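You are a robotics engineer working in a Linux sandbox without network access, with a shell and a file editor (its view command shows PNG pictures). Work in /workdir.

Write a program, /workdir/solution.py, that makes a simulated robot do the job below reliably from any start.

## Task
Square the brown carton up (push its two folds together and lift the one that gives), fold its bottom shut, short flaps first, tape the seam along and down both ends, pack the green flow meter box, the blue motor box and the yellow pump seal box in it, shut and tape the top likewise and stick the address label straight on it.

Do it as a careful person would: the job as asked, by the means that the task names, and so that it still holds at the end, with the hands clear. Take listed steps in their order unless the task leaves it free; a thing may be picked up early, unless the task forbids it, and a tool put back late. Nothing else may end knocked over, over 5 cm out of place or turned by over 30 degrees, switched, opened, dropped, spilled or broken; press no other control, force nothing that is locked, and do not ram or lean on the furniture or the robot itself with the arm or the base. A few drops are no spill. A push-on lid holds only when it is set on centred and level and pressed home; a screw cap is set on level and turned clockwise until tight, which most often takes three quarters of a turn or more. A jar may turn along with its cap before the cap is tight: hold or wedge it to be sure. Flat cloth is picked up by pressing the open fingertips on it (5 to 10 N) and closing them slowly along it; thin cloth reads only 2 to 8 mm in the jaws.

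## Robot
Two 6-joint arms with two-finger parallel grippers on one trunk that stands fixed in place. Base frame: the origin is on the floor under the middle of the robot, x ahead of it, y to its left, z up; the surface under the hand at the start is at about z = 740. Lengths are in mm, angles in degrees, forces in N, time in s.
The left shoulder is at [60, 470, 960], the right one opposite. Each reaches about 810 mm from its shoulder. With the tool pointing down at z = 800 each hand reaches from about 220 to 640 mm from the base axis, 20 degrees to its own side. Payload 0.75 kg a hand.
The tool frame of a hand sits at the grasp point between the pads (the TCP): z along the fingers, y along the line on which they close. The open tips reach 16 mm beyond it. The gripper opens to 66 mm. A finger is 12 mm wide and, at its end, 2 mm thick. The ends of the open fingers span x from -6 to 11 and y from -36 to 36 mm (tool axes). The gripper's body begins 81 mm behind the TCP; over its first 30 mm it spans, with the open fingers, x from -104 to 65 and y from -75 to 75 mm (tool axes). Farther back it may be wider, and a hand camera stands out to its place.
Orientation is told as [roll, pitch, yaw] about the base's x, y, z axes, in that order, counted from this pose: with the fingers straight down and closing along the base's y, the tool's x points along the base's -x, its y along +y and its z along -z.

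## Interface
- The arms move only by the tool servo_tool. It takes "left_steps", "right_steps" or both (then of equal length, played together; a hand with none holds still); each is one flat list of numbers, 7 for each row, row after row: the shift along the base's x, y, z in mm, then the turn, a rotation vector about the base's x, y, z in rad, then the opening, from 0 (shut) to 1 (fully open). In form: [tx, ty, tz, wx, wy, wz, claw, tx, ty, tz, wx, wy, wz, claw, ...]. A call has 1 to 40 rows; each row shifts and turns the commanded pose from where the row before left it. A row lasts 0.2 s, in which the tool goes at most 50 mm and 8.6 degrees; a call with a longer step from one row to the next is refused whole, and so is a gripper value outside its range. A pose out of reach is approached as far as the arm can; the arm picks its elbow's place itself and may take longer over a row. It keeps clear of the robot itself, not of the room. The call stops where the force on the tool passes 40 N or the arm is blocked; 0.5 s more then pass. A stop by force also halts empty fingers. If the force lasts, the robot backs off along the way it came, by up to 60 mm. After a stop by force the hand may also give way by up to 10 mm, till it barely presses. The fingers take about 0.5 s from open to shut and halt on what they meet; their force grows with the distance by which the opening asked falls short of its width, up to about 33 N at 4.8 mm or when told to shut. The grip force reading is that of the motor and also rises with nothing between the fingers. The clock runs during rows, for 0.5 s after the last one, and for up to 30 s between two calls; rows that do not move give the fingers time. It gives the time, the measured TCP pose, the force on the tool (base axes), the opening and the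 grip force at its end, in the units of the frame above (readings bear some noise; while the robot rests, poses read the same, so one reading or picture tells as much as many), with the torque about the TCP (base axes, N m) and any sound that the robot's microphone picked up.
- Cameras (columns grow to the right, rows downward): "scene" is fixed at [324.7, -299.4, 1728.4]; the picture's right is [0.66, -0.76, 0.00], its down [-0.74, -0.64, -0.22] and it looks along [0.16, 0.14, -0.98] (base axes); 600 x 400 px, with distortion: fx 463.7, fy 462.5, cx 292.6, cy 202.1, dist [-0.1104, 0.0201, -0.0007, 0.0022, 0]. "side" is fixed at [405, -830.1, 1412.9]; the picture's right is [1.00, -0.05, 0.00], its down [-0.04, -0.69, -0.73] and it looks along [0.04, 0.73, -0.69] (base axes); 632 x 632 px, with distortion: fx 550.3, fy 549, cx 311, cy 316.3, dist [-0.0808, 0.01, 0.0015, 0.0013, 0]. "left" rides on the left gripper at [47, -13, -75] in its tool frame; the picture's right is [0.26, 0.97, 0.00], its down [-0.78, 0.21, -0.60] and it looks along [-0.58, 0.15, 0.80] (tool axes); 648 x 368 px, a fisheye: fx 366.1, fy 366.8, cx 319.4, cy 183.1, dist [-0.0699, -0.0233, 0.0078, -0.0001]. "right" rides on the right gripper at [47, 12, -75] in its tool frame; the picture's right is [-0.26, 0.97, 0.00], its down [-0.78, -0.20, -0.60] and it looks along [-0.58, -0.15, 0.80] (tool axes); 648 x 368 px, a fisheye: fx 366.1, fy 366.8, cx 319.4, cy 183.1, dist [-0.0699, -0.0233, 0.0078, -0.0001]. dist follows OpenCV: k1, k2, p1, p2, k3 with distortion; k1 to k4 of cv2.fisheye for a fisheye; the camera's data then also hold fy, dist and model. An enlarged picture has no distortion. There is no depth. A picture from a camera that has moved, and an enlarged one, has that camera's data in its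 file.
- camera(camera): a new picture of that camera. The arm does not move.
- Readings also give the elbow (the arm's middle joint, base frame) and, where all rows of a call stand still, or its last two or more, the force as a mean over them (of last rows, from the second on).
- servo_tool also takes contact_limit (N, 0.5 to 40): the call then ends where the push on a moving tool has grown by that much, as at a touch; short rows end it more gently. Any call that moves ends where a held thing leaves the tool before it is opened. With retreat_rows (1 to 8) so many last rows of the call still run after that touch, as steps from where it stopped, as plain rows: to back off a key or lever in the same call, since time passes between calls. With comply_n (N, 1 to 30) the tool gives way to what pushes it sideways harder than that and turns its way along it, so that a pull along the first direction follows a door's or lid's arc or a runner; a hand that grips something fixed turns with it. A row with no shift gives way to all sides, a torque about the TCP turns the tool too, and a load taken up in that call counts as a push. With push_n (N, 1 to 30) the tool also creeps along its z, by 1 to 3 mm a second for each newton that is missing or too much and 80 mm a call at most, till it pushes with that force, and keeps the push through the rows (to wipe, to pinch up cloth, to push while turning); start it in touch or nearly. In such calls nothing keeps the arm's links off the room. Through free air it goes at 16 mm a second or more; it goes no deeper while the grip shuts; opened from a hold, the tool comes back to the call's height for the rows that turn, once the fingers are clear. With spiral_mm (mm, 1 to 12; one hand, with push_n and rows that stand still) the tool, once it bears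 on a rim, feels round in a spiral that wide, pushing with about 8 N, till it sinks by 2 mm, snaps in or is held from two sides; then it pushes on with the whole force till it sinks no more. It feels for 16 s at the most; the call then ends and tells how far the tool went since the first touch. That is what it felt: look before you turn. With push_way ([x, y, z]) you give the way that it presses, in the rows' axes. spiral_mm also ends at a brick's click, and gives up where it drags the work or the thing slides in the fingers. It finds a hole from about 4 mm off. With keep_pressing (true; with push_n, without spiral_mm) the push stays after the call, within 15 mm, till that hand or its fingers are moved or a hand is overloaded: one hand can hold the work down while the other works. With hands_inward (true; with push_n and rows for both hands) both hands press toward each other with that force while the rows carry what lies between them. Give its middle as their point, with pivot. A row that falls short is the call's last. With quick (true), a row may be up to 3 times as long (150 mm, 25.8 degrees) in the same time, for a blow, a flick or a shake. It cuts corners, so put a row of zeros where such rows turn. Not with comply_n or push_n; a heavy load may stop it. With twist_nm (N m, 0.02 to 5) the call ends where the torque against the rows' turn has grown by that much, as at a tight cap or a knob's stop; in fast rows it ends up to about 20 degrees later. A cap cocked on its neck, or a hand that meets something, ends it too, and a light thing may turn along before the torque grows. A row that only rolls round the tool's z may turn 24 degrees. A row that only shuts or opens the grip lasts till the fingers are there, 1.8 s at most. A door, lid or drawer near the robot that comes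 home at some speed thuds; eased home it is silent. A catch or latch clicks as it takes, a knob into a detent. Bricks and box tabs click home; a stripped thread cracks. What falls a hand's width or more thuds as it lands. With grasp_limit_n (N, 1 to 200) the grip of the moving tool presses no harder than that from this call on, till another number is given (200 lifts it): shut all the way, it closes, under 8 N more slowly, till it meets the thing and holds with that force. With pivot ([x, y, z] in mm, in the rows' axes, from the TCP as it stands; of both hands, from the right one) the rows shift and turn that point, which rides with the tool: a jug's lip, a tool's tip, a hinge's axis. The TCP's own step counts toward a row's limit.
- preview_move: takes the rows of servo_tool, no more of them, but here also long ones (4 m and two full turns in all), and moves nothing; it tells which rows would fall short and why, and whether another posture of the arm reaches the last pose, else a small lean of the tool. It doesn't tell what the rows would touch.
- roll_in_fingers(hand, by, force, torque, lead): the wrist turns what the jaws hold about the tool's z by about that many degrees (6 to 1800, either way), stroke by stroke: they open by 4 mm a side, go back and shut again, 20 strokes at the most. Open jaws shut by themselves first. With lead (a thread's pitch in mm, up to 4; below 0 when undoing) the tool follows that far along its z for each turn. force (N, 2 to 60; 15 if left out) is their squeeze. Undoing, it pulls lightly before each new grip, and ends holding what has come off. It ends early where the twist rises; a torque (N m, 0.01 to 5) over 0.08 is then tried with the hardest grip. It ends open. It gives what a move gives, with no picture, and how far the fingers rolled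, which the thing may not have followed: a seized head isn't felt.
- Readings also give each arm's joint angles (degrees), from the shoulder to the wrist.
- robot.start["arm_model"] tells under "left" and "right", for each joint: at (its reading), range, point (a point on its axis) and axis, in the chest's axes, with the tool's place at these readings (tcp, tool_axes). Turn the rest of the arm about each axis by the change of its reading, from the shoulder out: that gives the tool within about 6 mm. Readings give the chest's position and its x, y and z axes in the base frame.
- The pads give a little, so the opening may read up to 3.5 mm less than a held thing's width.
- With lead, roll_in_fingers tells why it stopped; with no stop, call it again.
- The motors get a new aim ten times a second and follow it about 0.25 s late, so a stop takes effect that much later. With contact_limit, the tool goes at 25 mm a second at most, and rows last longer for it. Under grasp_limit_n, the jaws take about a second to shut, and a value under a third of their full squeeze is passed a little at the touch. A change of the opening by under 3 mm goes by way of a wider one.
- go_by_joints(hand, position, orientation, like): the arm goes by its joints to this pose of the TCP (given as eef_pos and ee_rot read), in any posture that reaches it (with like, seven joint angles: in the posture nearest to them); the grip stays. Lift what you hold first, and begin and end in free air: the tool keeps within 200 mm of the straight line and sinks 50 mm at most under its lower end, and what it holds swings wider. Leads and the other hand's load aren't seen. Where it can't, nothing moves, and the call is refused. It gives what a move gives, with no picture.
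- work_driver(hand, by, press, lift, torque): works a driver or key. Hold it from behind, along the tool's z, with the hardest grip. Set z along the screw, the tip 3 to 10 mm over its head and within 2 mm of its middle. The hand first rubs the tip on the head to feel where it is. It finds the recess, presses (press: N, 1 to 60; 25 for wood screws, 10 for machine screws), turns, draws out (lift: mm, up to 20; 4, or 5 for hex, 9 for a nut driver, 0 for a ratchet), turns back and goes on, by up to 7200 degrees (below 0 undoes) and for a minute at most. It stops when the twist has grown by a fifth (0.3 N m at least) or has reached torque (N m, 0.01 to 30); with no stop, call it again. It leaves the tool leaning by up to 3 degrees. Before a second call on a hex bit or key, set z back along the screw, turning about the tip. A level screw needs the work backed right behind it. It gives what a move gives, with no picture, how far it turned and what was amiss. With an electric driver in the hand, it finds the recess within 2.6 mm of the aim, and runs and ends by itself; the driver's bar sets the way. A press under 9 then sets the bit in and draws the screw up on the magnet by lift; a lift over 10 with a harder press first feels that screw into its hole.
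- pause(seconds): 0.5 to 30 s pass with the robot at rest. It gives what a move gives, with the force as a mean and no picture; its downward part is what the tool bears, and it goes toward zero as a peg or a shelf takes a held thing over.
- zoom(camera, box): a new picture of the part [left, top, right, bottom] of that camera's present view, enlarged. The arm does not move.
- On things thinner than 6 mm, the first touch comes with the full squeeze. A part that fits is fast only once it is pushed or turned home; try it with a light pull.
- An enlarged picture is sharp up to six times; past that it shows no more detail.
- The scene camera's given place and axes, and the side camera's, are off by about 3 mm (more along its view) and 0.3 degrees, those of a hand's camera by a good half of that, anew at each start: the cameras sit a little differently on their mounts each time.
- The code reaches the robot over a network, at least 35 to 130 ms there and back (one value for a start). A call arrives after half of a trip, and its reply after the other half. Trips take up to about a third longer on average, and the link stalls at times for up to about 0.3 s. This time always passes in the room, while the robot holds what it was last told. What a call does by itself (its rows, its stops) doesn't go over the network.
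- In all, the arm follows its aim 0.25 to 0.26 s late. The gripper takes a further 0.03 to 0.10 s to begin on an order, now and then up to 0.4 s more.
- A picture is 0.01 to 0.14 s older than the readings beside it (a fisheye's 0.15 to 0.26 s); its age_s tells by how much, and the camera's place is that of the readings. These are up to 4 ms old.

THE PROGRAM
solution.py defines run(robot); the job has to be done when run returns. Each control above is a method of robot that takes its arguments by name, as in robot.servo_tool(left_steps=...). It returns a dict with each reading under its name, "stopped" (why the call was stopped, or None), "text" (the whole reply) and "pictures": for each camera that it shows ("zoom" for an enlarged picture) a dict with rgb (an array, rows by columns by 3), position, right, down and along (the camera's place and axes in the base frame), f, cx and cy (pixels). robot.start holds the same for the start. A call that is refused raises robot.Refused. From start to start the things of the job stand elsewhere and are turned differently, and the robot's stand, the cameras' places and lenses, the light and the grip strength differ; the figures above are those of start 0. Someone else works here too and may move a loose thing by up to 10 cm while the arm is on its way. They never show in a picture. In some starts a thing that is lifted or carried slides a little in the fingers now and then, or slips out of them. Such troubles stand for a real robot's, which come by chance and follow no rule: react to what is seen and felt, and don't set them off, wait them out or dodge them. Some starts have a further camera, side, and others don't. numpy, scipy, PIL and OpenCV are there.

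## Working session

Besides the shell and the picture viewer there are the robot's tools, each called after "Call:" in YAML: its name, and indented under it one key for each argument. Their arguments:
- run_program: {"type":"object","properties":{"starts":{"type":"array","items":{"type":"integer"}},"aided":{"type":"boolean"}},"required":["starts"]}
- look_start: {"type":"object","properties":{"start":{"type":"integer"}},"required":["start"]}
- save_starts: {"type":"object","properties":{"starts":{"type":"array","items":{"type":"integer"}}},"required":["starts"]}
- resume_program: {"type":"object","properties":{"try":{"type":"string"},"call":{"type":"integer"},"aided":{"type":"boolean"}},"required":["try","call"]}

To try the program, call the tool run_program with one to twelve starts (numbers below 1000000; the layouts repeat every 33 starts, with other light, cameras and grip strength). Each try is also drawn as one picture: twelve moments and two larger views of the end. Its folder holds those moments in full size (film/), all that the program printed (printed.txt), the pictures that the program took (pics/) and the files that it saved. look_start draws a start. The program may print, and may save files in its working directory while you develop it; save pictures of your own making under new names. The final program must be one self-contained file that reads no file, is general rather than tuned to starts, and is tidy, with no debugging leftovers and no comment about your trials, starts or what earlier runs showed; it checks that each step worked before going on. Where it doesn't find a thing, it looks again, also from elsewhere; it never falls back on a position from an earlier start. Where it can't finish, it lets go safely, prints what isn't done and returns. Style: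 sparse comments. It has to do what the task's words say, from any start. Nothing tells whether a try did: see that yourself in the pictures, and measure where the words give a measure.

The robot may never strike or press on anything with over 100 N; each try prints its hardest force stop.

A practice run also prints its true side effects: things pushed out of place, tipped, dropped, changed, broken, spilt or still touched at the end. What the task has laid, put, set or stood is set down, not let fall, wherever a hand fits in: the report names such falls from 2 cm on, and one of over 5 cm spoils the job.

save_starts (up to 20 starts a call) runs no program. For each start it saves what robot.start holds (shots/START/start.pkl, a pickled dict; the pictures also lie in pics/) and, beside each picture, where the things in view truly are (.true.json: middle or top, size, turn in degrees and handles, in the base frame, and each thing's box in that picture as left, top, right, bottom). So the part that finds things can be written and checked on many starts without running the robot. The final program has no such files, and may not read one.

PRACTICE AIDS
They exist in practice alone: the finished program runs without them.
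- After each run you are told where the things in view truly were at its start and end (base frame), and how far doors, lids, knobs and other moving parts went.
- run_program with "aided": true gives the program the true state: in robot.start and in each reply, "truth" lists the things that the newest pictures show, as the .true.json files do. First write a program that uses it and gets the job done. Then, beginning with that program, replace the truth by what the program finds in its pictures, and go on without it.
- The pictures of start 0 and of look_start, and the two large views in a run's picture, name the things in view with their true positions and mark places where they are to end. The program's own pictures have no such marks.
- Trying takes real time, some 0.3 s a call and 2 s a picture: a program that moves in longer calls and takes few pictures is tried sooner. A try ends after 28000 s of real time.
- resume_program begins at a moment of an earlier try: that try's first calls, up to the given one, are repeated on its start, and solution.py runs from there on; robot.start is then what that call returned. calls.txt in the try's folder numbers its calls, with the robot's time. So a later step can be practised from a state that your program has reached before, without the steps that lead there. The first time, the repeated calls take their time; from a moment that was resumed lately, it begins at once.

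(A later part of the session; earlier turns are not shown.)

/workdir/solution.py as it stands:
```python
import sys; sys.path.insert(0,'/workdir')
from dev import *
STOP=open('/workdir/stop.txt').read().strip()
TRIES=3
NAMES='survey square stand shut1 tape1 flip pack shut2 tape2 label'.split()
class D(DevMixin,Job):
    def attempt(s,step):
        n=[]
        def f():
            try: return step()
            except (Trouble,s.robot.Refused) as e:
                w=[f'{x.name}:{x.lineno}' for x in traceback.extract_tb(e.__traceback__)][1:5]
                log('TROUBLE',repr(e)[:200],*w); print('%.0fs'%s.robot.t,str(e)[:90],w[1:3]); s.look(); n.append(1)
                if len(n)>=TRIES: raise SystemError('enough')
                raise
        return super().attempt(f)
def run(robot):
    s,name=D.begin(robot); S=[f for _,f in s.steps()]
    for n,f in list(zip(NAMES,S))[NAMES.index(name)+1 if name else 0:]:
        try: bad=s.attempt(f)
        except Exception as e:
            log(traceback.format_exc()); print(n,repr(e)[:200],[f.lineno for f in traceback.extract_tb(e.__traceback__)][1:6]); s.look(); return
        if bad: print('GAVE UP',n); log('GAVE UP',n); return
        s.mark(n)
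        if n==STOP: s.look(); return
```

Call:
run_program:
  starts: [248,256,259,261,264,269,272,257,260,267,270,277]
  aided: true

```text
start 248: the program ran to its end; ended at 1127 s after 683 calls; force stops 0; side effects: none; picture: runs/095_start248/film.png
truly, at the start (base frame, mm): green flow meter box middle [545.0, 35.0, 759.0], turned -25.0 degrees; brown carton inside top [547.0, -197.0, 823.0], turned -138.0 degrees; blue motor box middle [398.0, 41.0, 760.0], turned -32.0 degrees; yellow pump seal box middle [352.0, 162.0, 754.0], turned 123.0 degrees; address label middle [493.0, 206.0, 815.0], turned -124.0 degrees; label feeder middle [521.0, 187.0, 777.0], turned -124.0 degrees; brown carton back bottom flap middle [397.0, -270.0, 751.0], turned to 0.0 degrees (shut 90.0, open 0.0); brown carton right bottom flap middle [381.0, -290.0, 745.0], turned to -0.0 degrees (shut 90.0, open 0.0); brown carton back wall middle [459.0, -338.0, 751.0], turned to 178.0 degrees (shut 90.0, open 0.0); brown carton front bottom flap middle [515.0, -163.0, 742.0], turned to 0.0 degrees (shut 90.0, open 0.0); brown carton back top flap middle [520.0, -405.0, 751.0], turned to 0.0 degrees (shut 90.0, open 0.0); brown carton left bottom flap middle [536.0, -148.0, 748.0], turned to 0.0 degrees (shut 90.0, open 0.0); brown carton left wall middle [595.0, -213.0, 748.0], turned to 2.0 degrees (shut 90.0, open 0.0); brown carton front top flap middle [638.0, -297.0, 742.0], turned to 0.0 degrees (shut 90.0, open 0.0); brown carton left top flap middle [654.0, -278.0, 748.0], turned to 0.0 degrees (shut 90.0, open 0.0); red tape gun middle [497.0, -589.0, 769.0], turned -3.0 degrees
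truly, at the end (base frame, mm): brown carton middle [435.0, -64.0, 792.0], turned -35.0 degrees; address label middle [408.0, -110.0, 845.0], turned -129.0 degrees; red tape gun middle [501.0, -595.0, 769.0], turned -5.0 degrees
truly, parts that move: brown carton back bottom flap turns from 90 (shut) to 0 (open) degrees: 0 at the start, -2.5 to 90.3 on the way, 90 at the end; brown carton right bottom flap turns from 90 (shut) to 0 (open) degrees: -0 at the start, -0 to 140.3 on the way, 89.7 at the end; brown carton back wall turns from 90 (shut) to 0 (open) degrees: 178 at the start, 45 to 178 on the way, 90.1 at the end; brown carton front bottom flap turns from 90 (shut) to 0 (open) degrees: 0 at the start, -0.1 to 90.3 on the way, 90 at the end; brown carton back top flap turns from 90 (shut) to 0 (open) degrees: 0 at the start, -57.1 to 90.3 on the way, 90.1 at the end; brown carton left bottom flap turns from 90 (shut) to 0 (open) degrees: 0 at the start, 0 to 140.7 on the way, 89.7 at the end; brown carton left wall turns from 90 (shut) to 0 (open) degrees: 2 at the start, 2 to 135 on the way, 89.9 at the end; brown carton front top flap turns from 90 (shut) to 0 (open) degrees: 0 at the start, -59.8 to 90.3 on the way, 90.3 at the end

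start 256: the program ran to its end; ended at 988 s after 553 calls; force stops 0; side effects: none; picture: runs/095_start256/film.png
truly, at the start (base frame, mm): green flow meter box middle [379.0, 141.0, 759.0], turned -65.0 degrees; brown carton inside top [333.0, -167.0, 823.0], turned -77.0 degrees; blue motor box middle [563.0, 34.0, 760.0], turned -119.0 degrees; yellow pump seal box middle [354.0, 21.0, 754.0], turned 100.0 degrees; address label middle [533.0, 171.0, 815.0], turned -74.0 degrees; brown carton left bottom flap middle [285.0, -152.0, 748.0], turned to 0.0 degrees (shut 90.0, open 0.0); brown carton left wall middle [371.0, -133.0, 748.0], turned to 2.0 degrees (shut 90.0, open 0.0); brown carton front bottom flap middle [287.0, -178.0, 742.0], turned to 0.0 degrees (shut 90.0, open 0.0); brown carton left top flap middle [456.0, -113.0, 748.0], turned to 0.0 degrees (shut 90.0, open 0.0); brown carton front top flap middle [465.0, -137.0, 742.0], turned to 0.0 degrees (shut 90.0, open 0.0); brown carton back bottom flap middle [323.0, -334.0, 751.0], turned to 0.0 degrees (shut 90.0, open 0.0); brown carton back wall middle [412.0, -313.0, 751.0], turned to 178.0 degrees (shut 90.0, open 0.0); brown carton right bottom flap middle [333.0, -357.0, 745.0], turned to -0.0 degrees (shut 90.0, open 0.0); brown carton right wall middle [418.0, -338.0, 745.0], turned to 2.0 degrees (shut 90.0, open 0.0); brown carton back top flap middle [501.0, -292.0, 751.0], turned to 0.0 degrees (shut 90.0, open 0.0); torn diaphragm middle [370.0, 910.0, 748.0], turned -90.0 degrees
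truly, at the end (base frame, mm): brown carton middle [440.0, -61.0, 792.0], turned -32.0 degrees; address label middle [417.0, -106.0, 845.0], turned -124.0 degrees; red tape gun middle [452.0, -531.0, 769.0], turned -2.0 degrees; torn diaphragm middle [370.0, 910.0, 748.0], turned -90.0 degrees
truly, parts that move: brown carton left bottom flap turns from 90 (shut) to 0 (open) degrees: 0 at the start, 0 to 141.4 on the way, 89.7 at the end; brown carton left wall turns from 90 (shut) to 0 (open) degrees: 2 at the start, 2 to 135 on the way, 90.2 at the end; brown carton front bottom flap turns from 90 (shut) to 0 (open) degrees: 0 at the start, 0 to 90.3 on the way, 90 at the end; brown carton left top flap turns from 90 (shut) to 0 (open) degrees: 0 at the start, 0 to 129 on the way, 90 at the end; brown carton front top flap turns from 90 (shut) to 0 (open) degrees: 0 at the start, -57 to 90.3 on the way, 90.3 at the end; brown carton back bottom flap turns from 90 (shut) to 0 (open) degrees: 0 at the start, -3 to 90.3 on the way, 90 at the end; brown carton back wall turns from 90 (shut) to 0 (open) degrees: 178 at the start, 45 to 178 on the way, 89.8 at the end; brown carton right bottom flap turns from 90 (shut) to 0 (open) degrees: -0 at the start, -0 to 140.9 on the way, 89.7 at the end

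start 259: the program ran to its end; ended at 1028 s after 565 calls; force stops 0; side effects: none; picture: runs/095_start259/film.png
truly, at the start (base frame, mm): brown carton middle [424.0, -253.0, 742.0], turned -86.0 degrees; green flow meter box middle [329.0, 229.0, 759.0], turned -111.0 degrees; brown carton inside top [380.0, -256.0, 823.0], turned -86.0 degrees; blue motor box middle [482.0, 251.0, 760.0], turned 46.0 degrees; yellow pump seal box middle [381.0, -27.0, 754.0], turned 68.0 degrees; address label middle [590.0, 71.0, 815.0], turned -70.0 degrees; brown carton left bottom flap middle [335.0, -234.0, 748.0], turned to 0.0 degrees (shut 90.0, open 0.0); brown carton left wall middle [422.0, -228.0, 748.0], turned to 2.0 degrees (shut 90.0, open 0.0); brown carton front bottom flap middle [333.0, -260.0, 742.0], turned to 0.0 degrees (shut 90.0, open 0.0); brown carton left top flap middle [510.0, -222.0, 748.0], turned to 0.0 degrees (shut 90.0, open 0.0); brown carton front top flap middle [515.0, -247.0, 742.0], turned to 0.0 degrees (shut 90.0, open 0.0); brown carton back bottom flap middle [344.0, -419.0, 751.0], turned to 0.0 degrees (shut 90.0, open 0.0); brown carton back wall middle [435.0, -413.0, 751.0], turned to 178.0 degrees (shut 90.0, open 0.0); brown carton right bottom flap middle [350.0, -444.0, 745.0], turned to -0.0 degrees (shut 90.0, open 0.0); brown carton right wall middle [437.0, -438.0, 745.0], turned to 2.0 degrees (shut 90.0, open 0.0); brown carton back top flap middle [526.0, -406.0, 751.0], turned to 0.0 degrees (shut 90.0, open 0.0)
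truly, at the end (base frame, mm): brown carton middle [428.0, -58.0, 792.0], turned -30.0 degrees; address label middle [406.0, -104.0, 845.0], turned -122.0 degrees; red tape gun middle [527.0, -600.0, 769.0], turned 3.0 degrees
truly, parts that move: brown carton left bottom flap turns from 90 (shut) to 0 (open) degrees: 0 at the start, 0 to 141 on the way, 89.7 at the end; brown carton left wall turns from 90 (shut) to 0 (open) degrees: 2 at the start, 2 to 135 on the way, 89.8 at the end; brown carton front bottom flap turns from 90 (shut) to 0 (open) degrees: 0 at the start, 0 to 90.3 on the way, 90 at the end; brown carton left top flap turns from 90 (shut) to 0 (open) degrees: 0 at the start, 0 to 128.9 on the way, 90 at the end; brown carton front top flap turns from 90 (shut) to 0 (open) degrees: 0 at the start, -54 to 90.3 on the way, 90.2 at the end; brown carton back bottom flap turns from 90 (shut) to 0 (open) degrees: 0 at the start, -3.3 to 90.3 on the way, 90 at the end; brown carton back wall turns from 90 (shut) to 0 (open) degrees: 178 at the start, 45 to 178 on the way, 90.2 at the end; brown carton right bottom flap turns from 90 (shut) to 0 (open) degrees: -0 at the start, -0 to 140.8 on the way, 89.7 at the end

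start 261: the program ran to its end; ended at 989 s after 542 calls; force stops 0; side effects: none; picture: runs/095_start261/film.png
truly, at the start (base frame, mm): brown carton middle [355.0, -148.0, 742.0], turned -71.0 degrees; green flow meter box middle [335.0, 171.0, 759.0], turned -22.0 degrees; brown carton inside top [313.0, -163.0, 823.0], turned -71.0 degrees; blue motor box middle [521.0, -40.0, 760.0], turned 164.0 degrees; yellow pump seal box middle [401.0, 66.0, 754.0], turned 147.0 degrees; address label middle [582.0, 107.0, 815.0], turned -50.0 degrees; brown carton left top flap middle [429.0, -95.0, 748.0], turned to 0.0 degrees (shut 90.0, open 0.0); brown carton left wall middle [347.0, -124.0, 748.0], turned to 2.0 degrees (shut 90.0, open 0.0); brown carton back wall middle [408.0, -299.0, 751.0], turned to 178.0 degrees (shut 90.0, open 0.0); brown carton left bottom flap middle [264.0, -153.0, 748.0], turned to 0.0 degrees (shut 90.0, open 0.0); brown carton front bottom flap middle [269.0, -178.0, 742.0], turned to 0.0 degrees (shut 90.0, open 0.0); brown carton back bottom flap middle [322.0, -329.0, 751.0], turned to 0.0 degrees (shut 90.0, open 0.0); brown carton front top flap middle [441.0, -118.0, 742.0], turned to 0.0 degrees (shut 90.0, open 0.0); brown carton right wall middle [417.0, -323.0, 745.0], turned to 2.0 degrees (shut 90.0, open 0.0); brown carton back top flap middle [494.0, -268.0, 751.0], turned to 0.0 degrees (shut 90.0, open 0.0); label feeder middle [607.0, 128.0, 777.0], turned -50.0 degrees
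truly, at the end (base frame, mm): brown carton middle [434.0, -54.0, 792.0], turned -28.0 degrees; address label middle [414.0, -97.0, 845.0], turned -118.0 degrees; red tape gun middle [499.0, -648.0, 769.0], turned 7.0 degrees; torn diaphragm middle [370.0, 860.0, 748.0], turned -90.0 degrees
truly, parts that move: brown carton left top flap turns from 90 (shut) to 0 (open) degrees: 0 at the start, 0 to 129 on the way, 90 at the end; brown carton left wall turns from 90 (shut) to 0 (open) degrees: 2 at the start, 2 to 135 on the way, 90.5 at the end; brown carton back wall turns from 90 (shut) to 0 (open) degrees: 178 at the start, 45 to 178 on the way, 89.5 at the end; brown carton left bottom flap turns from 90 (shut) to 0 (open) degrees: 0 at the start, 0 to 140.9 on the way, 89.7 at the end; brown carton front bottom flap turns from 90 (shut) to 0 (open) degrees: 0 at the start, 0 to 90.3 on the way, 90 at the end; brown carton back bottom flap turns from 90 (shut) to 0 (open) degrees: 0 at the start, -2.7 to 90.3 on the way, 90 at the end; brown carton front top flap turns from 90 (shut) to 0 (open) degrees: 0 at the start, -57.8 to 90.3 on the way, 90.3 at the end; brown carton right wall turns from 90 (shut) to 0 (open) degrees: 2 at the start, 2 to 135 on the way, 90.5 at the end

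start 264: the program ran to its end; ended at 1101 s after 607 calls; force stops 0; side effects: none; picture: runs/095_start264/film.png
truly, at the start (base frame, mm): brown carton middle [444.0, -203.0, 742.0], turned -72.0 degrees; green flow meter box middle [384.0, -13.0, 759.0], turned 19.0 degrees; brown carton inside top [402.0, -216.0, 823.0], turned -72.0 degrees; blue motor box middle [574.0, -26.0, 760.0], turned -4.0 degrees; yellow pump seal box middle [324.0, 103.0, 754.0], turned 104.0 degrees; address label middle [533.0, 118.0, 815.0], turned -97.0 degrees; brown carton front bottom flap middle [357.0, -230.0, 742.0], turned to 0.0 degrees (shut 90.0, open 0.0); brown carton left bottom flap middle [353.0, -205.0, 748.0], turned to 0.0 degrees (shut 90.0, open 0.0); brown carton back bottom flap middle [406.0, -383.0, 751.0], turned to 0.0 degrees (shut 90.0, open 0.0); brown carton left wall middle [437.0, -179.0, 748.0], turned to 2.0 degrees (shut 90.0, open 0.0); brown carton back wall middle [493.0, -355.0, 751.0], turned to 178.0 degrees (shut 90.0, open 0.0); brown carton left top flap middle [520.0, -152.0, 748.0], turned to 0.0 degrees (shut 90.0, open 0.0); brown carton front top flap middle [531.0, -175.0, 742.0], turned to 0.0 degrees (shut 90.0, open 0.0); brown carton back top flap middle [580.0, -327.0, 751.0], turned to 0.0 degrees (shut 90.0, open 0.0); label feeder middle [566.0, 113.0, 777.0], turned -97.0 degrees; red tape gun middle [476.0, -626.0, 769.0], turned 37.0 degrees
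truly, at the end (base frame, mm): brown carton middle [427.0, -67.0, 792.0], turned -33.0 degrees; address label middle [400.0, -111.0, 845.0], turned -123.0 degrees; red tape gun middle [484.0, -621.0, 769.0], turned 34.0 degrees
truly, parts that move: brown carton front bottom flap turns from 90 (shut) to 0 (open) degrees: 0 at the start, -0.9 to 90.3 on the way, 90 at the end; brown carton left bottom flap turns from 90 (shut) to 0 (open) degrees: 0 at the start, 0 to 141 on the way, 89.7 at the end; brown carton back bottom flap turns from 90 (shut) to 0 (open) degrees: 0 at the start, -2.4 to 90.3 on the way, 90 at the end; brown carton left wall turns from 90 (shut) to 0 (open) degrees: 2 at the start, 2 to 135 on the way, 90.4 at the end; brown carton back wall turns from 90 (shut) to 0 (open) degrees: 178 at the start, 45 to 178 on the way, 89.6 at the end; brown carton left top flap turns from 90 (shut) to 0 (open) degrees: 0 at the start, 0 to 128.9 on the way, 90 at the end; brown carton front top flap turns from 90 (shut) to 0 (open) degrees: 0 at the start, -58.5 to 90.3 on the way, 90.3 at the end; brown carton back top flap turns from 90 (shut) to 0 (open) degrees: 0 at the start, -58 to 90.3 on the way, 90.1 at the end

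start 269: the program ran to its end; ended at 896 s after 460 calls; force stops 0; side effects: pk meter is still touched; picture: runs/095_start269/film.png
truly, at the start (base frame, mm): brown carton middle [380.0, -180.0, 742.0], turned -90.0 degrees; green flow meter box middle [337.0, 102.0, 759.0], turned -162.0 degrees; brown carton inside top [335.0, -180.0, 823.0], turned -90.0 degrees; blue motor box middle [365.0, 189.0, 760.0], turned -115.0 degrees; yellow pump seal box middle [535.0, -29.0, 754.0], turned -147.0 degrees; address label middle [468.0, 110.0, 815.0], turned -90.0 degrees; brown carton left wall middle [380.0, -155.0, 748.0], turned to 2.0 degrees (shut 90.0, open 0.0); brown carton left bottom flap middle [293.0, -155.0, 748.0], turned to 0.0 degrees (shut 90.0, open 0.0); brown carton front bottom flap middle [289.0, -180.0, 742.0], turned to 0.0 degrees (shut 90.0, open 0.0); brown carton back wall middle [380.0, -340.0, 751.0], turned to 178.0 degrees (shut 90.0, open 0.0); brown carton left top flap middle [467.0, -155.0, 748.0], turned to 0.0 degrees (shut 90.0, open 0.0); brown carton front top flap middle [471.0, -180.0, 742.0], turned to 0.0 degrees (shut 90.0, open 0.0); brown carton back bottom flap middle [289.0, -340.0, 751.0], turned to 0.0 degrees (shut 90.0, open 0.0); brown carton back top flap middle [471.0, -340.0, 751.0], turned to 0.0 degrees (shut 90.0, open 0.0); label feeder middle [501.0, 110.0, 777.0], turned -90.0 degrees
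truly, at the end (base frame, mm): brown carton middle [443.0, -59.0, 792.0], turned -34.0 degrees; green flow meter box middle [339.0, 108.0, 759.0], turned -164.0 degrees; brown carton inside top [397.0, -127.0, 748.0], turned -34.0 degrees; blue motor box middle [365.0, 189.0, 760.0], turned -115.0 degrees; yellow pump seal box middle [438.0, 260.0, 754.0], turned -118.0 degrees; address label middle [468.0, 110.0, 815.0], turned -90.0 degrees; brown carton left wall middle [309.0, -68.0, 792.0], turned to 89.7 degrees (shut 90.0, open 0.0); label feeder middle [501.0, 110.0, 777.0], turned -90.0 degrees; brown carton left top flap middle [309.0, -68.0, 880.0], turned to 0.0 degrees (shut 90.0, open 0.0); brown carton left bottom flap middle [343.0, -90.0, 746.0], turned to 89.9 degrees (shut 90.0, open 0.0); brown carton front top flap middle [453.0, -43.0, 879.0], turned to -27.7 degrees (shut 90.0, open 0.0); brown carton front bottom flap middle [420.0, -93.0, 742.0], turned to 90.2 degrees (shut 90.0, open 0.0); brown carton back bottom flap middle [375.0, -161.0, 742.0], turned to 90.1 degrees (shut 90.0, open 0.0); brown carton back wall middle [352.0, -195.0, 792.0], turned to 90.3 degrees (shut 90.0, open 0.0); brown carton right bottom flap middle [453.0, -164.0, 746.0], turned to 89.9 degrees (shut 90.0, open 0.0); brown carton back top flap middle [342.0, -210.0, 879.0], turned to -26.5 degrees (shut 90.0, open 0.0)
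truly, parts that move: brown carton left wall turns from 90 (shut) to 0 (open) degrees: 2 at the start, 2 to 135 on the way, 89.7 at the end; brown carton left bottom flap turns from 90 (shut) to 0 (open) degrees: 0 at the start, 0 to 140.5 on the way, 89.9 at the end; brown carton front bottom flap turns from 90 (shut) to 0 (open) degrees: 0 at the start, -0.1 to 90.3 on the way, 90.2 at the end; brown carton back wall turns from 90 (shut) to 0 (open) degrees: 178 at the start, 45 to 178 on the way, 90.3 at the end; brown carton left top flap turns from 90 (shut) to 0 (open) degrees: 0 at the start, 0 to 0 on the way, 0 at the end; brown carton front top flap turns from 90 (shut) to 0 (open) degrees: 0 at the start, -59 to 1.8 on the way, -27.7 at the end; brown carton back bottom flap turns from 90 (shut) to 0 (open) degrees: 0 at the start, -2.9 to 90.3 on the way, 90.1 at the end; brown carton back top flap turns from 90 (shut) to 0 (open) degrees: 0 at the start, -56.9 to 2.4 on the way, -26.5 at the end
793s the boxes do not get into the carton ['pack:1257']
GAVE UP pack

start 272: the program ran to its end; ended at 974 s after 543 calls; force stops 0; side effects: none; picture: runs/095_start272/film.png
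truly, at the start (base frame, mm): green flow meter box middle [316.0, 23.0, 759.0], turned 63.0 degrees; brown carton inside top [465.0, -185.0, 823.0], turned -88.0 degrees; blue motor box middle [381.0, 127.0, 760.0], turned 26.0 degrees; yellow pump seal box middle [478.0, 30.0, 754.0], turned -9.0 degrees; address label middle [498.0, 168.0, 815.0], turned -105.0 degrees; brown carton back bottom flap middle [423.0, -347.0, 751.0], turned to 0.0 degrees (shut 90.0, open 0.0); brown carton front bottom flap middle [418.0, -187.0, 742.0], turned to 0.0 degrees (shut 90.0, open 0.0); brown carton right bottom flap middle [427.0, -372.0, 745.0], turned to -0.0 degrees (shut 90.0, open 0.0); brown carton left bottom flap middle [421.0, -161.0, 748.0], turned to 0.0 degrees (shut 90.0, open 0.0); brown carton back wall middle [514.0, -344.0, 751.0], turned to 178.0 degrees (shut 90.0, open 0.0); brown carton right wall middle [515.0, -369.0, 745.0], turned to 2.0 degrees (shut 90.0, open 0.0); brown carton left wall middle [509.0, -159.0, 748.0], turned to 2.0 degrees (shut 90.0, open 0.0); label feeder middle [529.0, 159.0, 777.0], turned -105.0 degrees; brown carton back top flap middle [605.0, -342.0, 751.0], turned to 0.0 degrees (shut 90.0, open 0.0); brown carton right top flap middle [602.0, -367.0, 745.0], turned to -0.0 degrees (shut 90.0, open 0.0); brown carton left top flap middle [596.0, -157.0, 748.0], turned to 0.0 degrees (shut 90.0, open 0.0)
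truly, at the end (base frame, mm): brown carton middle [429.0, -51.0, 792.0], turned -33.0 degrees; address label middle [404.0, -96.0, 845.0], turned -123.0 degrees; red tape gun middle [485.0, -643.0, 769.0], turned -10.0 degrees; torn diaphragm middle [370.0, 860.0, 748.0], turned -90.0 degrees
truly, parts that move: brown carton back bottom flap turns from 90 (shut) to 0 (open) degrees: 0 at the start, -3 to 90.3 on the way, 90 at the end; brown carton front bottom flap turns from 90 (shut) to 0 (open) degrees: 0 at the start, 0 to 90.3 on the way, 90 at the end; brown carton right bottom flap turns from 90 (shut) to 0 (open) degrees: -0 at the start, -0 to 140.5 on the way, 89.7 at the end; brown carton left bottom flap turns from 90 (shut) to 0 (open) degrees: 0 at the start, 0 to 141.2 on the way, 89.7 at the end; brown carton back wall turns from 90 (shut) to 0 (open) degrees: 178 at the start, 45 to 178 on the way, 89.6 at the end; brown carton right wall turns from 90 (shut) to 0 (open) degrees: 2 at the start, 2 to 135 on the way, 90.4 at the end; brown carton left wall turns from 90 (shut) to 0 (open) degrees: 2 at the start, 2 to 135 on the way, 90.4 at the end; brown carton back top flap turns from 90 (shut) to 0 (open) degrees: 0 at the start, -55.9 to 90.3 on the way, 90.1 at the end

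start 257: the program ran to its end; ended at 994 s after 558 calls; force stops 0; side effects: none; picture: runs/095_start257/film.png
truly, at the start (base frame, mm): green flow meter box middle [353.0, 140.0, 759.0], turned -15.0 degrees; brown carton inside top [385.0, -230.0, 823.0], turned -90.0 degrees; blue motor box middle [436.0, 23.0, 760.0], turned 88.0 degrees; yellow pump seal box middle [551.0, -66.0, 754.0], turned 142.0 degrees; address label middle [518.0, 60.0, 815.0], turned -90.0 degrees; brown carton back wall middle [430.0, -390.0, 751.0], turned to 178.0 degrees (shut 90.0, open 0.0); brown carton left wall middle [430.0, -205.0, 748.0], turned to 2.0 degrees (shut 90.0, open 0.0); brown carton back top flap middle [521.0, -390.0, 751.0], turned to 0.0 degrees (shut 90.0, open 0.0); brown carton front top flap middle [521.0, -230.0, 742.0], turned to 0.0 degrees (shut 90.0, open 0.0); brown carton left top flap middle [517.0, -205.0, 748.0], turned to 0.0 degrees (shut 90.0, open 0.0); brown carton back bottom flap middle [339.0, -390.0, 751.0], turned to 0.0 degrees (shut 90.0, open 0.0); brown carton front bottom flap middle [339.0, -230.0, 742.0], turned to 0.0 degrees (shut 90.0, open 0.0); brown carton left bottom flap middle [343.0, -205.0, 748.0], turned to 0.0 degrees (shut 90.0, open 0.0); label feeder middle [551.0, 60.0, 777.0], turned -90.0 degrees; carton leaflet middle [829.0, -310.0, 873.0], turned -90.0 degrees; red tape gun middle [449.0, -666.0, 769.0], turned 10.0 degrees
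truly, at the end (base frame, mm): brown carton middle [425.0, -53.0, 792.0], turned -33.0 degrees; address label middle [398.0, -96.0, 845.0], turned -125.0 degrees; red tape gun middle [454.0, -664.0, 769.0], turned 9.0 degrees
truly, parts that move: brown carton back wall turns from 90 (shut) to 0 (open) degrees: 178 at the start, 45 to 178 on the way, 89.9 at the end; brown carton left wall turns from 90 (shut) to 0 (open) degrees: 2 at the start, 2 to 135 on the way, 90.1 at the end; brown carton back top flap turns from 90 (shut) to 0 (open) degrees: 0 at the start, -57.5 to 90.3 on the way, 90.2 at the end; brown carton front top flap turns from 90 (shut) to 0 (open) degrees: 0 at the start, -59.8 to 90.3 on the way, 90.3 at the end; brown carton left top flap turns from 90 (shut) to 0 (open) degrees: 0 at the start, 0 to 129 on the way, 90 at the end; brown carton back bottom flap turns from 90 (shut) to 0 (open) degrees: 0 at the start, -2.3 to 90.3 on the way, 90 at the end; brown carton front bottom flap turns from 90 (shut) to 0 (open) degrees: 0 at the start, 0 to 90.3 on the way, 90 at the end; brown carton left bottom flap turns from 90 (shut) to 0 (open) degrees: 0 at the start, 0 to 141.2 on the way, 89.7 at the end

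start 260: the program ran to its end; ended at 984 s after 555 calls; force stops 0; side effects: none; picture: runs/095_start260/film.png
truly, at the start (base frame, mm): brown carton middle [430.0, -180.0, 742.0], turned -90.0 degrees; green flow meter box middle [426.0, 156.0, 759.0], turned 1.0 degrees; brown carton inside top [385.0, -180.0, 823.0], turned -90.0 degrees; blue motor box middle [285.0, 38.0, 760.0], turned -84.0 degrees; yellow pump seal box middle [425.0, -5.0, 754.0], turned 64.0 degrees; address label middle [518.0, 110.0, 815.0], turned -90.0 degrees; brown carton back wall middle [430.0, -340.0, 751.0], turned to 178.0 degrees (shut 90.0, open 0.0); brown carton back bottom flap middle [339.0, -340.0, 751.0], turned to 0.0 degrees (shut 90.0, open 0.0); brown carton right bottom flap middle [343.0, -365.0, 745.0], turned to -0.0 degrees (shut 90.0, open 0.0); brown carton front bottom flap middle [339.0, -180.0, 742.0], turned to 0.0 degrees (shut 90.0, open 0.0); brown carton left wall middle [430.0, -155.0, 748.0], turned to 2.0 degrees (shut 90.0, open 0.0); brown carton back top flap middle [521.0, -340.0, 751.0], turned to 0.0 degrees (shut 90.0, open 0.0); brown carton left bottom flap middle [343.0, -155.0, 748.0], turned to 0.0 degrees (shut 90.0, open 0.0); brown carton front top flap middle [521.0, -180.0, 742.0], turned to 0.0 degrees (shut 90.0, open 0.0); brown carton left top flap middle [517.0, -155.0, 748.0], turned to 0.0 degrees (shut 90.0, open 0.0); label feeder middle [551.0, 110.0, 777.0], turned -90.0 degrees
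truly, at the end (base frame, mm): brown carton middle [422.0, -54.0, 792.0], turned -32.0 degrees; green flow meter box middle [431.0, -114.0, 766.0], turned 149.0 degrees; brown carton inside top [378.0, -123.0, 748.0], turned -32.0 degrees; blue motor box middle [364.0, -62.0, 767.0], turned 148.0 degrees; address label middle [395.0, -97.0, 845.0], turned -124.0 degrees; red tape gun middle [458.0, -615.0, 769.0], turned 7.0 degrees
truly, parts that move: brown carton back wall turns from 90 (shut) to 0 (open) degrees: 178 at the start, 45 to 178 on the way, 89.7 at the end; brown carton back bottom flap turns from 90 (shut) to 0 (open) degrees: 0 at the start, -3.6 to 90.3 on the way, 90 at the end; brown carton right bottom flap turns from 90 (shut) to 0 (open) degrees: -0 at the start, -0 to 140.3 on the way, 89.7 at the end; brown carton front bottom flap turns from 90 (shut) to 0 (open) degrees: 0 at the start, 0 to 90.3 on the way, 90 at the end; brown carton left wall turns from 90 (shut) to 0 (open) degrees: 2 at the start, 2 to 135 on the way, 90.3 at the end; brown carton back top flap turns from 90 (shut) to 0 (open) degrees: 0 at the start, -55.6 to 90.3 on the way, 90.1 at the end; brown carton left bottom flap turns from 90 (shut) to 0 (open) degrees: 0 at the start, 0 to 141.1 on the way, 89.7 at the end; brown carton front top flap turns from 90 (shut) to 0 (open) degrees: 0 at the start, -57.9 to 90.3 on the way, 90.3 at the end

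start 267: the program ran to its end; ended at 1066 s after 574 calls; force stops 0; side effects: none; picture: runs/095_start267/film.png
truly, at the start (base frame, mm): brown carton middle [455.0, -151.0, 742.0], turned -90.0 degrees; green flow meter box middle [321.0, 191.0, 759.0], turned 165.0 degrees; brown carton inside top [410.0, -151.0, 823.0], turned -90.0 degrees; blue motor box middle [414.0, 177.0, 760.0], turned 81.0 degrees; yellow pump seal box middle [555.0, 5.0, 754.0], turned -178.0 degrees; address label middle [518.0, 160.0, 815.0], turned -90.0 degrees; brown carton left bottom flap middle [367.0, -126.0, 748.0], turned to 0.0 degrees (shut 90.0, open 0.0); brown carton front bottom flap middle [364.0, -151.0, 742.0], turned to 0.0 degrees (shut 90.0, open 0.0); brown carton left wall middle [455.0, -126.0, 748.0], turned to 2.0 degrees (shut 90.0, open 0.0); brown carton back bottom flap middle [363.0, -311.0, 751.0], turned to 0.0 degrees (shut 90.0, open 0.0); brown carton left top flap middle [542.0, -126.0, 748.0], turned to 0.0 degrees (shut 90.0, open 0.0); brown carton back wall middle [455.0, -311.0, 751.0], turned to 178.0 degrees (shut 90.0, open 0.0); brown carton front top flap middle [546.0, -151.0, 742.0], turned to 0.0 degrees (shut 90.0, open 0.0); brown carton back top flap middle [546.0, -311.0, 751.0], turned to 0.0 degrees (shut 90.0, open 0.0); label feeder middle [551.0, 160.0, 777.0], turned -90.0 degrees
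truly, at the end (base frame, mm): brown carton middle [435.0, -49.0, 792.0], turned -32.0 degrees; green flow meter box middle [450.0, -103.0, 766.0], turned -32.0 degrees; blue motor box middle [374.0, -64.0, 767.0], turned 58.0 degrees; yellow pump seal box middle [389.0, -163.0, 761.0], turned -36.0 degrees; address label middle [410.0, -84.0, 845.0], turned -122.0 degrees; red tape gun middle [461.0, -567.0, 769.0], turned 9.0 degrees; torn diaphragm middle [370.0, 910.0, 748.0], turned -90.0 degrees
truly, parts that move: brown carton left bottom flap turns from 90 (shut) to 0 (open) degrees: 0 at the start, 0 to 141 on the way, 89.7 at the end; brown carton front bottom flap turns from 90 (shut) to 0 (open) degrees: 0 at the start, -1.9 to 90.3 on the way, 90 at the end; brown carton left wall turns from 90 (shut) to 0 (open) degrees: 2 at the start, 2 to 135 on the way, 89.7 at the end; brown carton back bottom flap turns from 90 (shut) to 0 (open) degrees: 0 at the start, -2.8 to 90.3 on the way, 90 at the end; brown carton left top flap turns from 90 (shut) to 0 (open) degrees: 0 at the start, 0 to 129 on the way, 90 at the end; brown carton back wall turns from 90 (shut) to 0 (open) degrees: 178 at the start, 45 to 178 on the way, 90.3 at the end; brown carton front top flap turns from 90 (shut) to 0 (open) degrees: 0 at the start, -65.2 to 90.3 on the way, 90.3 at the end; brown carton back top flap turns from 90 (shut) to 0 (open) degrees: 0 at the start, -50.9 to 90.3 on the way, 90.1 at the end

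start 270: the program ran to its end; ended at 884 s after 509 calls; force stops 1, the hardest at 40 N; side effects: none; picture: runs/095_start270/film.png
truly, at the start (base frame, mm): brown carton middle [480.0, -130.0, 742.0], turned -90.0 degrees; green flow meter box middle [340.0, 173.0, 759.0], turned 74.0 degrees; brown carton inside top [435.0, -130.0, 823.0], turned -90.0 degrees; blue motor box middle [580.0, 19.0, 760.0], turned 104.0 degrees; yellow pump seal box middle [415.0, 55.0, 754.0], turned 104.0 degrees; address label middle [568.0, 160.0, 815.0], turned -90.0 degrees; brown carton front bottom flap middle [389.0, -130.0, 742.0], turned to 0.0 degrees (shut 90.0, open 0.0); brown carton left bottom flap middle [393.0, -105.0, 748.0], turned to 0.0 degrees (shut 90.0, open 0.0); brown carton back bottom flap middle [389.0, -290.0, 751.0], turned to 0.0 degrees (shut 90.0, open 0.0); brown carton left wall middle [480.0, -105.0, 748.0], turned to 2.0 degrees (shut 90.0, open 0.0); brown carton back wall middle [480.0, -290.0, 751.0], turned to 178.0 degrees (shut 90.0, open 0.0); brown carton left top flap middle [567.0, -105.0, 748.0], turned to 0.0 degrees (shut 90.0, open 0.0); brown carton front top flap middle [571.0, -130.0, 742.0], turned to 0.0 degrees (shut 90.0, open 0.0); brown carton back top flap middle [571.0, -290.0, 751.0], turned to 0.0 degrees (shut 90.0, open 0.0); label feeder middle [601.0, 160.0, 777.0], turned -90.0 degrees
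truly, at the end (base frame, mm): brown carton middle [437.0, -55.0, 792.0], turned -30.0 degrees; green flow meter box middle [456.0, -116.0, 766.0], turned 154.0 degrees; brown carton inside top [396.0, -125.0, 748.0], turned -30.0 degrees; blue motor box middle [669.0, 62.0, 760.0], turned 104.0 degrees; yellow pump seal box middle [411.0, -188.0, 761.0], turned -33.0 degrees; address label middle [568.0, 160.0, 815.0], turned -90.0 degrees; red tape gun middle [504.0, -570.0, 769.0], turned 9.0 degrees; brown carton back top flap middle [345.0, -211.0, 879.0], turned to -26.5 degrees (shut 90.0, open 0.0)
truly, parts that move: brown carton front bottom flap turns from 90 (shut) to 0 (open) degrees: 0 at the start, 0 to 90.3 on the way, 90.2 at the end; brown carton left bottom flap turns from 90 (shut) to 0 (open) degrees: 0 at the start, 0 to 141.2 on the way, 89.9 at the end; brown carton back bottom flap turns from 90 (shut) to 0 (open) degrees: 0 at the start, -3 to 90.3 on the way, 90 at the end; brown carton left wall turns from 90 (shut) to 0 (open) degrees: 2 at the start, 2 to 135 on the way, 90.5 at the end; brown carton back wall turns from 90 (shut) to 0 (open) degrees: 178 at the start, 45 to 178 on the way, 89.5 at the end; brown carton left top flap turns from 90 (shut) to 0 (open) degrees: 0 at the start, 0 to 12.9 on the way, 1.1 at the end; brown carton front top flap turns from 90 (shut) to 0 (open) degrees: 0 at the start, -60.2 to 1.2 on the way, -28.1 at the end; brown carton back top flap turns from 90 (shut) to 0 (open) degrees: 0 at the start, -57.4 to 2.6 on the way, -26.5 at the end
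343s the carton does not open and stay square ['square_up:1494']
356s the arm stopped in row 2 (right hand): the force on the tool passed its limit at 40 N (the ['square_up:1492', 'overbend:1472']
757s the boxes do not get into the carton ['pack:1257']
757s the boxes do not get into the carton ['pack:1257']
757s the boxes do not get into the carton ['pack:1257']
757s the boxes do not get into the carton ['pack:1257']
757s the boxes do not get into the carton ['pack:1257']
GAVE UP pack

start 277: the program ran to its end; ended at 770 s after 431 calls; force stops 0; side effects: none; picture: runs/095_start277/film.png
truly, at the start (base frame, mm): brown carton middle [440.0, -105.0, 742.0], turned -63.0 degrees; green flow meter box middle [477.0, 271.0, 759.0], turned 38.0 degrees; brown carton inside top [401.0, -125.0, 823.0], turned -63.0 degrees; blue motor box middle [335.0, 105.0, 760.0], turned 118.0 degrees; yellow pump seal box middle [474.0, 127.0, 754.0], turned -67.0 degrees; address label middle [599.0, 174.0, 815.0], turned -78.0 degrees; brown carton left bottom flap middle [351.0, -122.0, 748.0], turned to 0.0 degrees (shut 90.0, open 0.0); brown carton front bottom flap middle [359.0, -146.0, 742.0], turned to 0.0 degrees (shut 90.0, open 0.0); brown carton left wall middle [429.0, -82.0, 748.0], turned to 2.0 degrees (shut 90.0, open 0.0); label feeder middle [631.0, 181.0, 777.0], turned -78.0 degrees; brown carton left top flap middle [507.0, -42.0, 748.0], turned to 0.0 degrees (shut 90.0, open 0.0); brown carton front top flap middle [521.0, -63.0, 742.0], turned to 0.0 degrees (shut 90.0, open 0.0); brown carton back bottom flap middle [432.0, -289.0, 751.0], turned to 0.0 degrees (shut 90.0, open 0.0); brown carton back wall middle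 [513.0, -247.0, 751.0], turned to 178.0 degrees (shut 90.0, open 0.0); brown carton right bottom flap middle [447.0, -309.0, 745.0], turned to -0.0 degrees (shut 90.0, open 0.0); brown carton right wall middle [525.0, -269.0, 745.0], turned to 2.0 degrees (shut 90.0, open 0.0)
truly, at the end (base frame, mm): brown carton middle [446.0, -65.0, 871.0], turned 148.0 degrees; green flow meter box middle [477.0, 271.0, 759.0], turned 38.0 degrees; brown carton inside top [403.0, -135.0, 916.0], turned 148.0 degrees; blue motor box middle [323.0, 280.0, 760.0], turned 160.0 degrees; yellow pump seal box middle [474.0, 127.0, 754.0], turned -67.0 degrees; address label middle [599.0, 174.0, 815.0], turned -78.0 degrees; red tape gun middle [519.0, -509.0, 769.0], turned 13.0 degrees; brown carton back wall middle [360.0, -205.0, 871.0], turned to 89.8 degrees (shut 90.0, open 0.0); brown carton back bottom flap middle [382.0, -170.0, 922.0], turned to 90.2 degrees (shut 90.0, open 0.0)
truly, parts that move: brown carton left bottom flap turns from 90 (shut) to 0 (open) degrees: 0 at the start, 0 to 141.4 on the way, 90 at the end; brown carton front bottom flap turns from 90 (shut) to 0 (open) degrees: 0 at the start, -2.3 to 90.3 on the way, 90.3 at the end; brown carton left wall turns from 90 (shut) to 0 (open) degrees: 2 at the start, 2 to 135 on the way, 90.2 at the end; brown carton left top flap turns from 90 (shut) to 0 (open) degrees: 0 at the start, 0 to 0 on the way, 0 at the end; brown carton front top flap turns from 90 (shut) to 0 (open) degrees: 0 at the start, -2.3 to 2.4 on the way, 1 at the end; brown carton back bottom flap turns from 90 (shut) to 0 (open) degrees: 0 at the start, -2.8 to 90.3 on the way, 90.2 at the end; brown carton back wall turns from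 90 (shut) to 0 (open) degrees: 178 at the start, 45 to 178 on the way, 89.8 at the end; brown carton right bottom flap turns from 90 (shut) to 0 (open) degrees: -0 at the start, -0 to 140.5 on the way, 90 at the end
764s the tape does not hold the flaps []
764s the tape does not hold the flaps []
764s the tape does not hold the flaps []
764s the tape does not hold the flaps []
764s the tape does not hold the flaps []
GAVE UP tape1
```

```bash
cd /workdir && cp main.py solution.py; grep -A400 "MARK flip" runs/095_start269/log.txt | grep -v "splay\|fit " | cut -c1-78 | sed -n '1,22p;70,84p'; echo; tail -12 runs/095_start269/log.txt | cut -c1-130
```

```text
MARK flip 256 t 445
#258 451s approach:1653 L 430 -83 978 e -2 -2 1 r1 w0 f19 | R 370 -175 978 e 1
#267 464s settle:1661 L 318 590 1044 e -2 -1 3 r0 w0 f7 | R 318 -590 1044 e -1
#270 472s pick:1145 R 251 75 851 e -2 -0 -2 r1 w66 f5 | c 398 -127 792 y-34 t9
#273 479s carry:1195 R 318 -590 1044 e 2 1 -0 r0 w66 f8 | C 443 -59 792 y-34 b
#275 487s pick:1145 R 251 75 851 e -1 0 0 r0 w66 f5 | c 398 -127 792 y-34 t90 
#278 494s carry:1195 R 318 -590 1044 e 1 -1 1 r0 w66 f9 | C 443 -59 792 y-34 b
#280 503s pick:1145 R 251 76 851 e -4 0 0 r0 w66 f4 | c 398 -127 792 y-34 t90 
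#283 510s carry:1195 R 318 -590 1044 e 4 -1 0 r1 w66 f8 | C 443 -59 792 y-34 b
#285 517s pick:1145 R 251 75 851 e -5 0 1 r1 w66 f4 | c 398 -127 792 y-34 t90 
#288 519s pick:1150 R 321 98 816 e 6 -2 0 r1 w66 f3 | c 398 -127 792 y-34 t90 
#289 520s pick:1150 R 321 98 816 e -1 -0 -4 r0 w66 f17 | c 398 -127 792 y-34 t
#290 521s pick:1150 R 321 98 816 e -2 0 1 r0 w66 f24 | c 398 -127 792 y-34 t90
#291 522s pick:1151 R 321 98 786 e -0 -1 0 r0 w66 f8 | c 398 -127 792 y-34 t90
#292 523s pick:1152 R 321 98 786 e 0 -1 0 r0 w47 f3 | c 398 -127 792 y-34 t90 
#293 524s pick:1153 R 321 98 786 e 0 -1 -0 r0 w66 f14 | c 398 -127 792 y-34 t9
#294 525s pick:1154 R 321 98 846 e -0 0 -1 r0 w66 f6 | c 398 -127 792 y-34 t90
#295 532s carry:1195 R 318 -590 1044 e -1 2 3 r0 w66 f8 | C 443 -59 792 y-34 b
#297 539s pick:1145 R 252 76 851 e -2 -1 1 r0 w66 f5 | c 398 -127 792 y-34 t90
#300 546s carry:1195 R 318 -590 1044 e 2 -1 -1 r0 w66 f8 | C 443 -59 792 y-34 
#302 554s pick:1145 R 252 76 851 e -3 1 1 r0 w66 f4 | c 398 -127 792 y-34 t90 
#305 556s pick:1150 R 321 98 816 e 5 -3 -1 r1 w66 f8 | c 398 -127 792 y-34 t90
#377 716s carry:1195 R 318 -590 1044 e -1 2 4 r1 w66 f8 | C 443 -59 792 y-34 b
#379 724s pick:1145 R 252 82 851 e -3 2 1 r0 w66 f4 | c 398 -127 792 y-34 t90 
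#382 731s carry:1195 R 318 -590 1044 e 2 -1 -1 r0 w66 f9 | C 443 -59 792 y-34 
#384 741s pick:1145 R 252 82 851 e -4 1 0 r0 w66 f5 | c 398 -127 792 y-34 t90 
#387 743s pick:1150 R 322 102 816 e 7 -4 2 r1 w66 f5 | c 398 -127 792 y-34 t90
#388 744s pick:1150 R 322 102 816 e -4 0 -1 r0 w66 f8 | c 398 -127 792 y-34 t9
#389 744s pick:1150 R 322 102 816 e 2 0 2 r0 w66 f9 | c 398 -127 792 y-34 t90 
#390 746s pick:1151 R 322 102 786 e 1 -1 2 r0 w66 f5 | c 398 -127 792 y-34 t90
#391 747s pick:1152 R 322 102 786 e 0 -1 1 r0 w47 f12 | c 398 -127 792 y-34 t9
#392 748s pick:1153 R 322 102 786 e 0 -1 -1 r0 w66 f9 | c 398 -127 792 y-34 t9
#393 749s pick:1154 R 322 102 846 e -1 -0 -2 r0 w66 f5 | c 398 -127 792 y-34 t
#394 756s carry:1195 R 318 -590 1044 e -1 2 1 r1 w66 f8 | C 443 -59 792 y-34 b
#396 763s pick:1145 R 252 81 851 e -2 -1 1 r0 w66 f4 | c 398 -127 792 y-34 t90
#399 770s carry:1195 R 318 -590 1044 e 3 0 0 r0 w66 f9 | C 443 -59 792 y-34 bt
#401 778s pick:1145 R 252 81 851 e -4 1 -2 r1 w66 f5 | c 398 -127 792 y-34 t90

#444 859s pick:1152 R 322 106 786 e -1 -2 0 r1 w47 f13 | c 398 -127 792 y-34 t90 bb=90 bt=-26 fb=90 ft=-28 lb=90 lw=90 rb=90 
#445 860s pick:1153 R 322 106 786 e -1 -2 -1 r1 w66 f11 | c 398 -127 792 y-34 t90 bb=90 bt=-26 fb=90 ft=-28 lb=90 lw=90 rb=90 
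#446 861s pick:1154 R 322 106 846 e -2 -1 -4 r1 w66 f6 | c 398 -127 792 y-34 t90 bb=90 bt=-26 fb=90 ft=-28 lb=90 lw=90 rb=90 
#447 868s carry:1195 R 318 -590 1044 e 1 1 3 r0 w66 f9 | C 443 -59 792 y-34 bt=-26 
#449 875s pick:1145 R 252 85 851 e -1 -0 1 r0 w66 f4 | c 398 -127 792 y-34 t90 bb=90 bt=-26 fb=90 ft=-28 lb=90 lw=90 rb=90 
#452 882s carry:1195 R 318 -590 1044 e 2 -0 -1 r0 w66 f9 | C 443 -59 792 y-34 bt=-26 
#454 890s pick:1145 R 252 86 851 e -2 1 1 r0 w66 f5 | c 398 -127 792 y-34 t90 bb=90 bt=-26 fb=90 ft=-28 lb=90 lw=90 rb=90 
#457 892s pick:1150 R 323 105 816 e 4 -2 2 r1 w66 f4 | c 398 -127 792 y-34 t90 bb=90 bt=-26 fb=90 ft=-28 lb=90 lw=90 rb=90 
#458 893s pick:1150 R 323 105 816 e -2 1 -0 r0 w66 f23 | c 398 -127 792 y-34 t90 bb=90 bt=-26 fb=90 ft=-28 lb=90 lw=90 rb=90 
#459 894s pick:1151 R 323 105 786 e 0 -1 1 r0 w66 f5 | c 398 -127 792 y-34 t90 bb=90 bt=-26 fb=90 ft=-28 lb=90 lw=90 rb=90 
#460 896s pick:1152 R 323 105 786 e -0 -2 -1 r0 w47 f15 | c 398 -127 792 y-34 t90 bb=90 bt=-26 fb=90 ft=-28 lb=90 lw=90 rb=90 
GAVE UP pack
```

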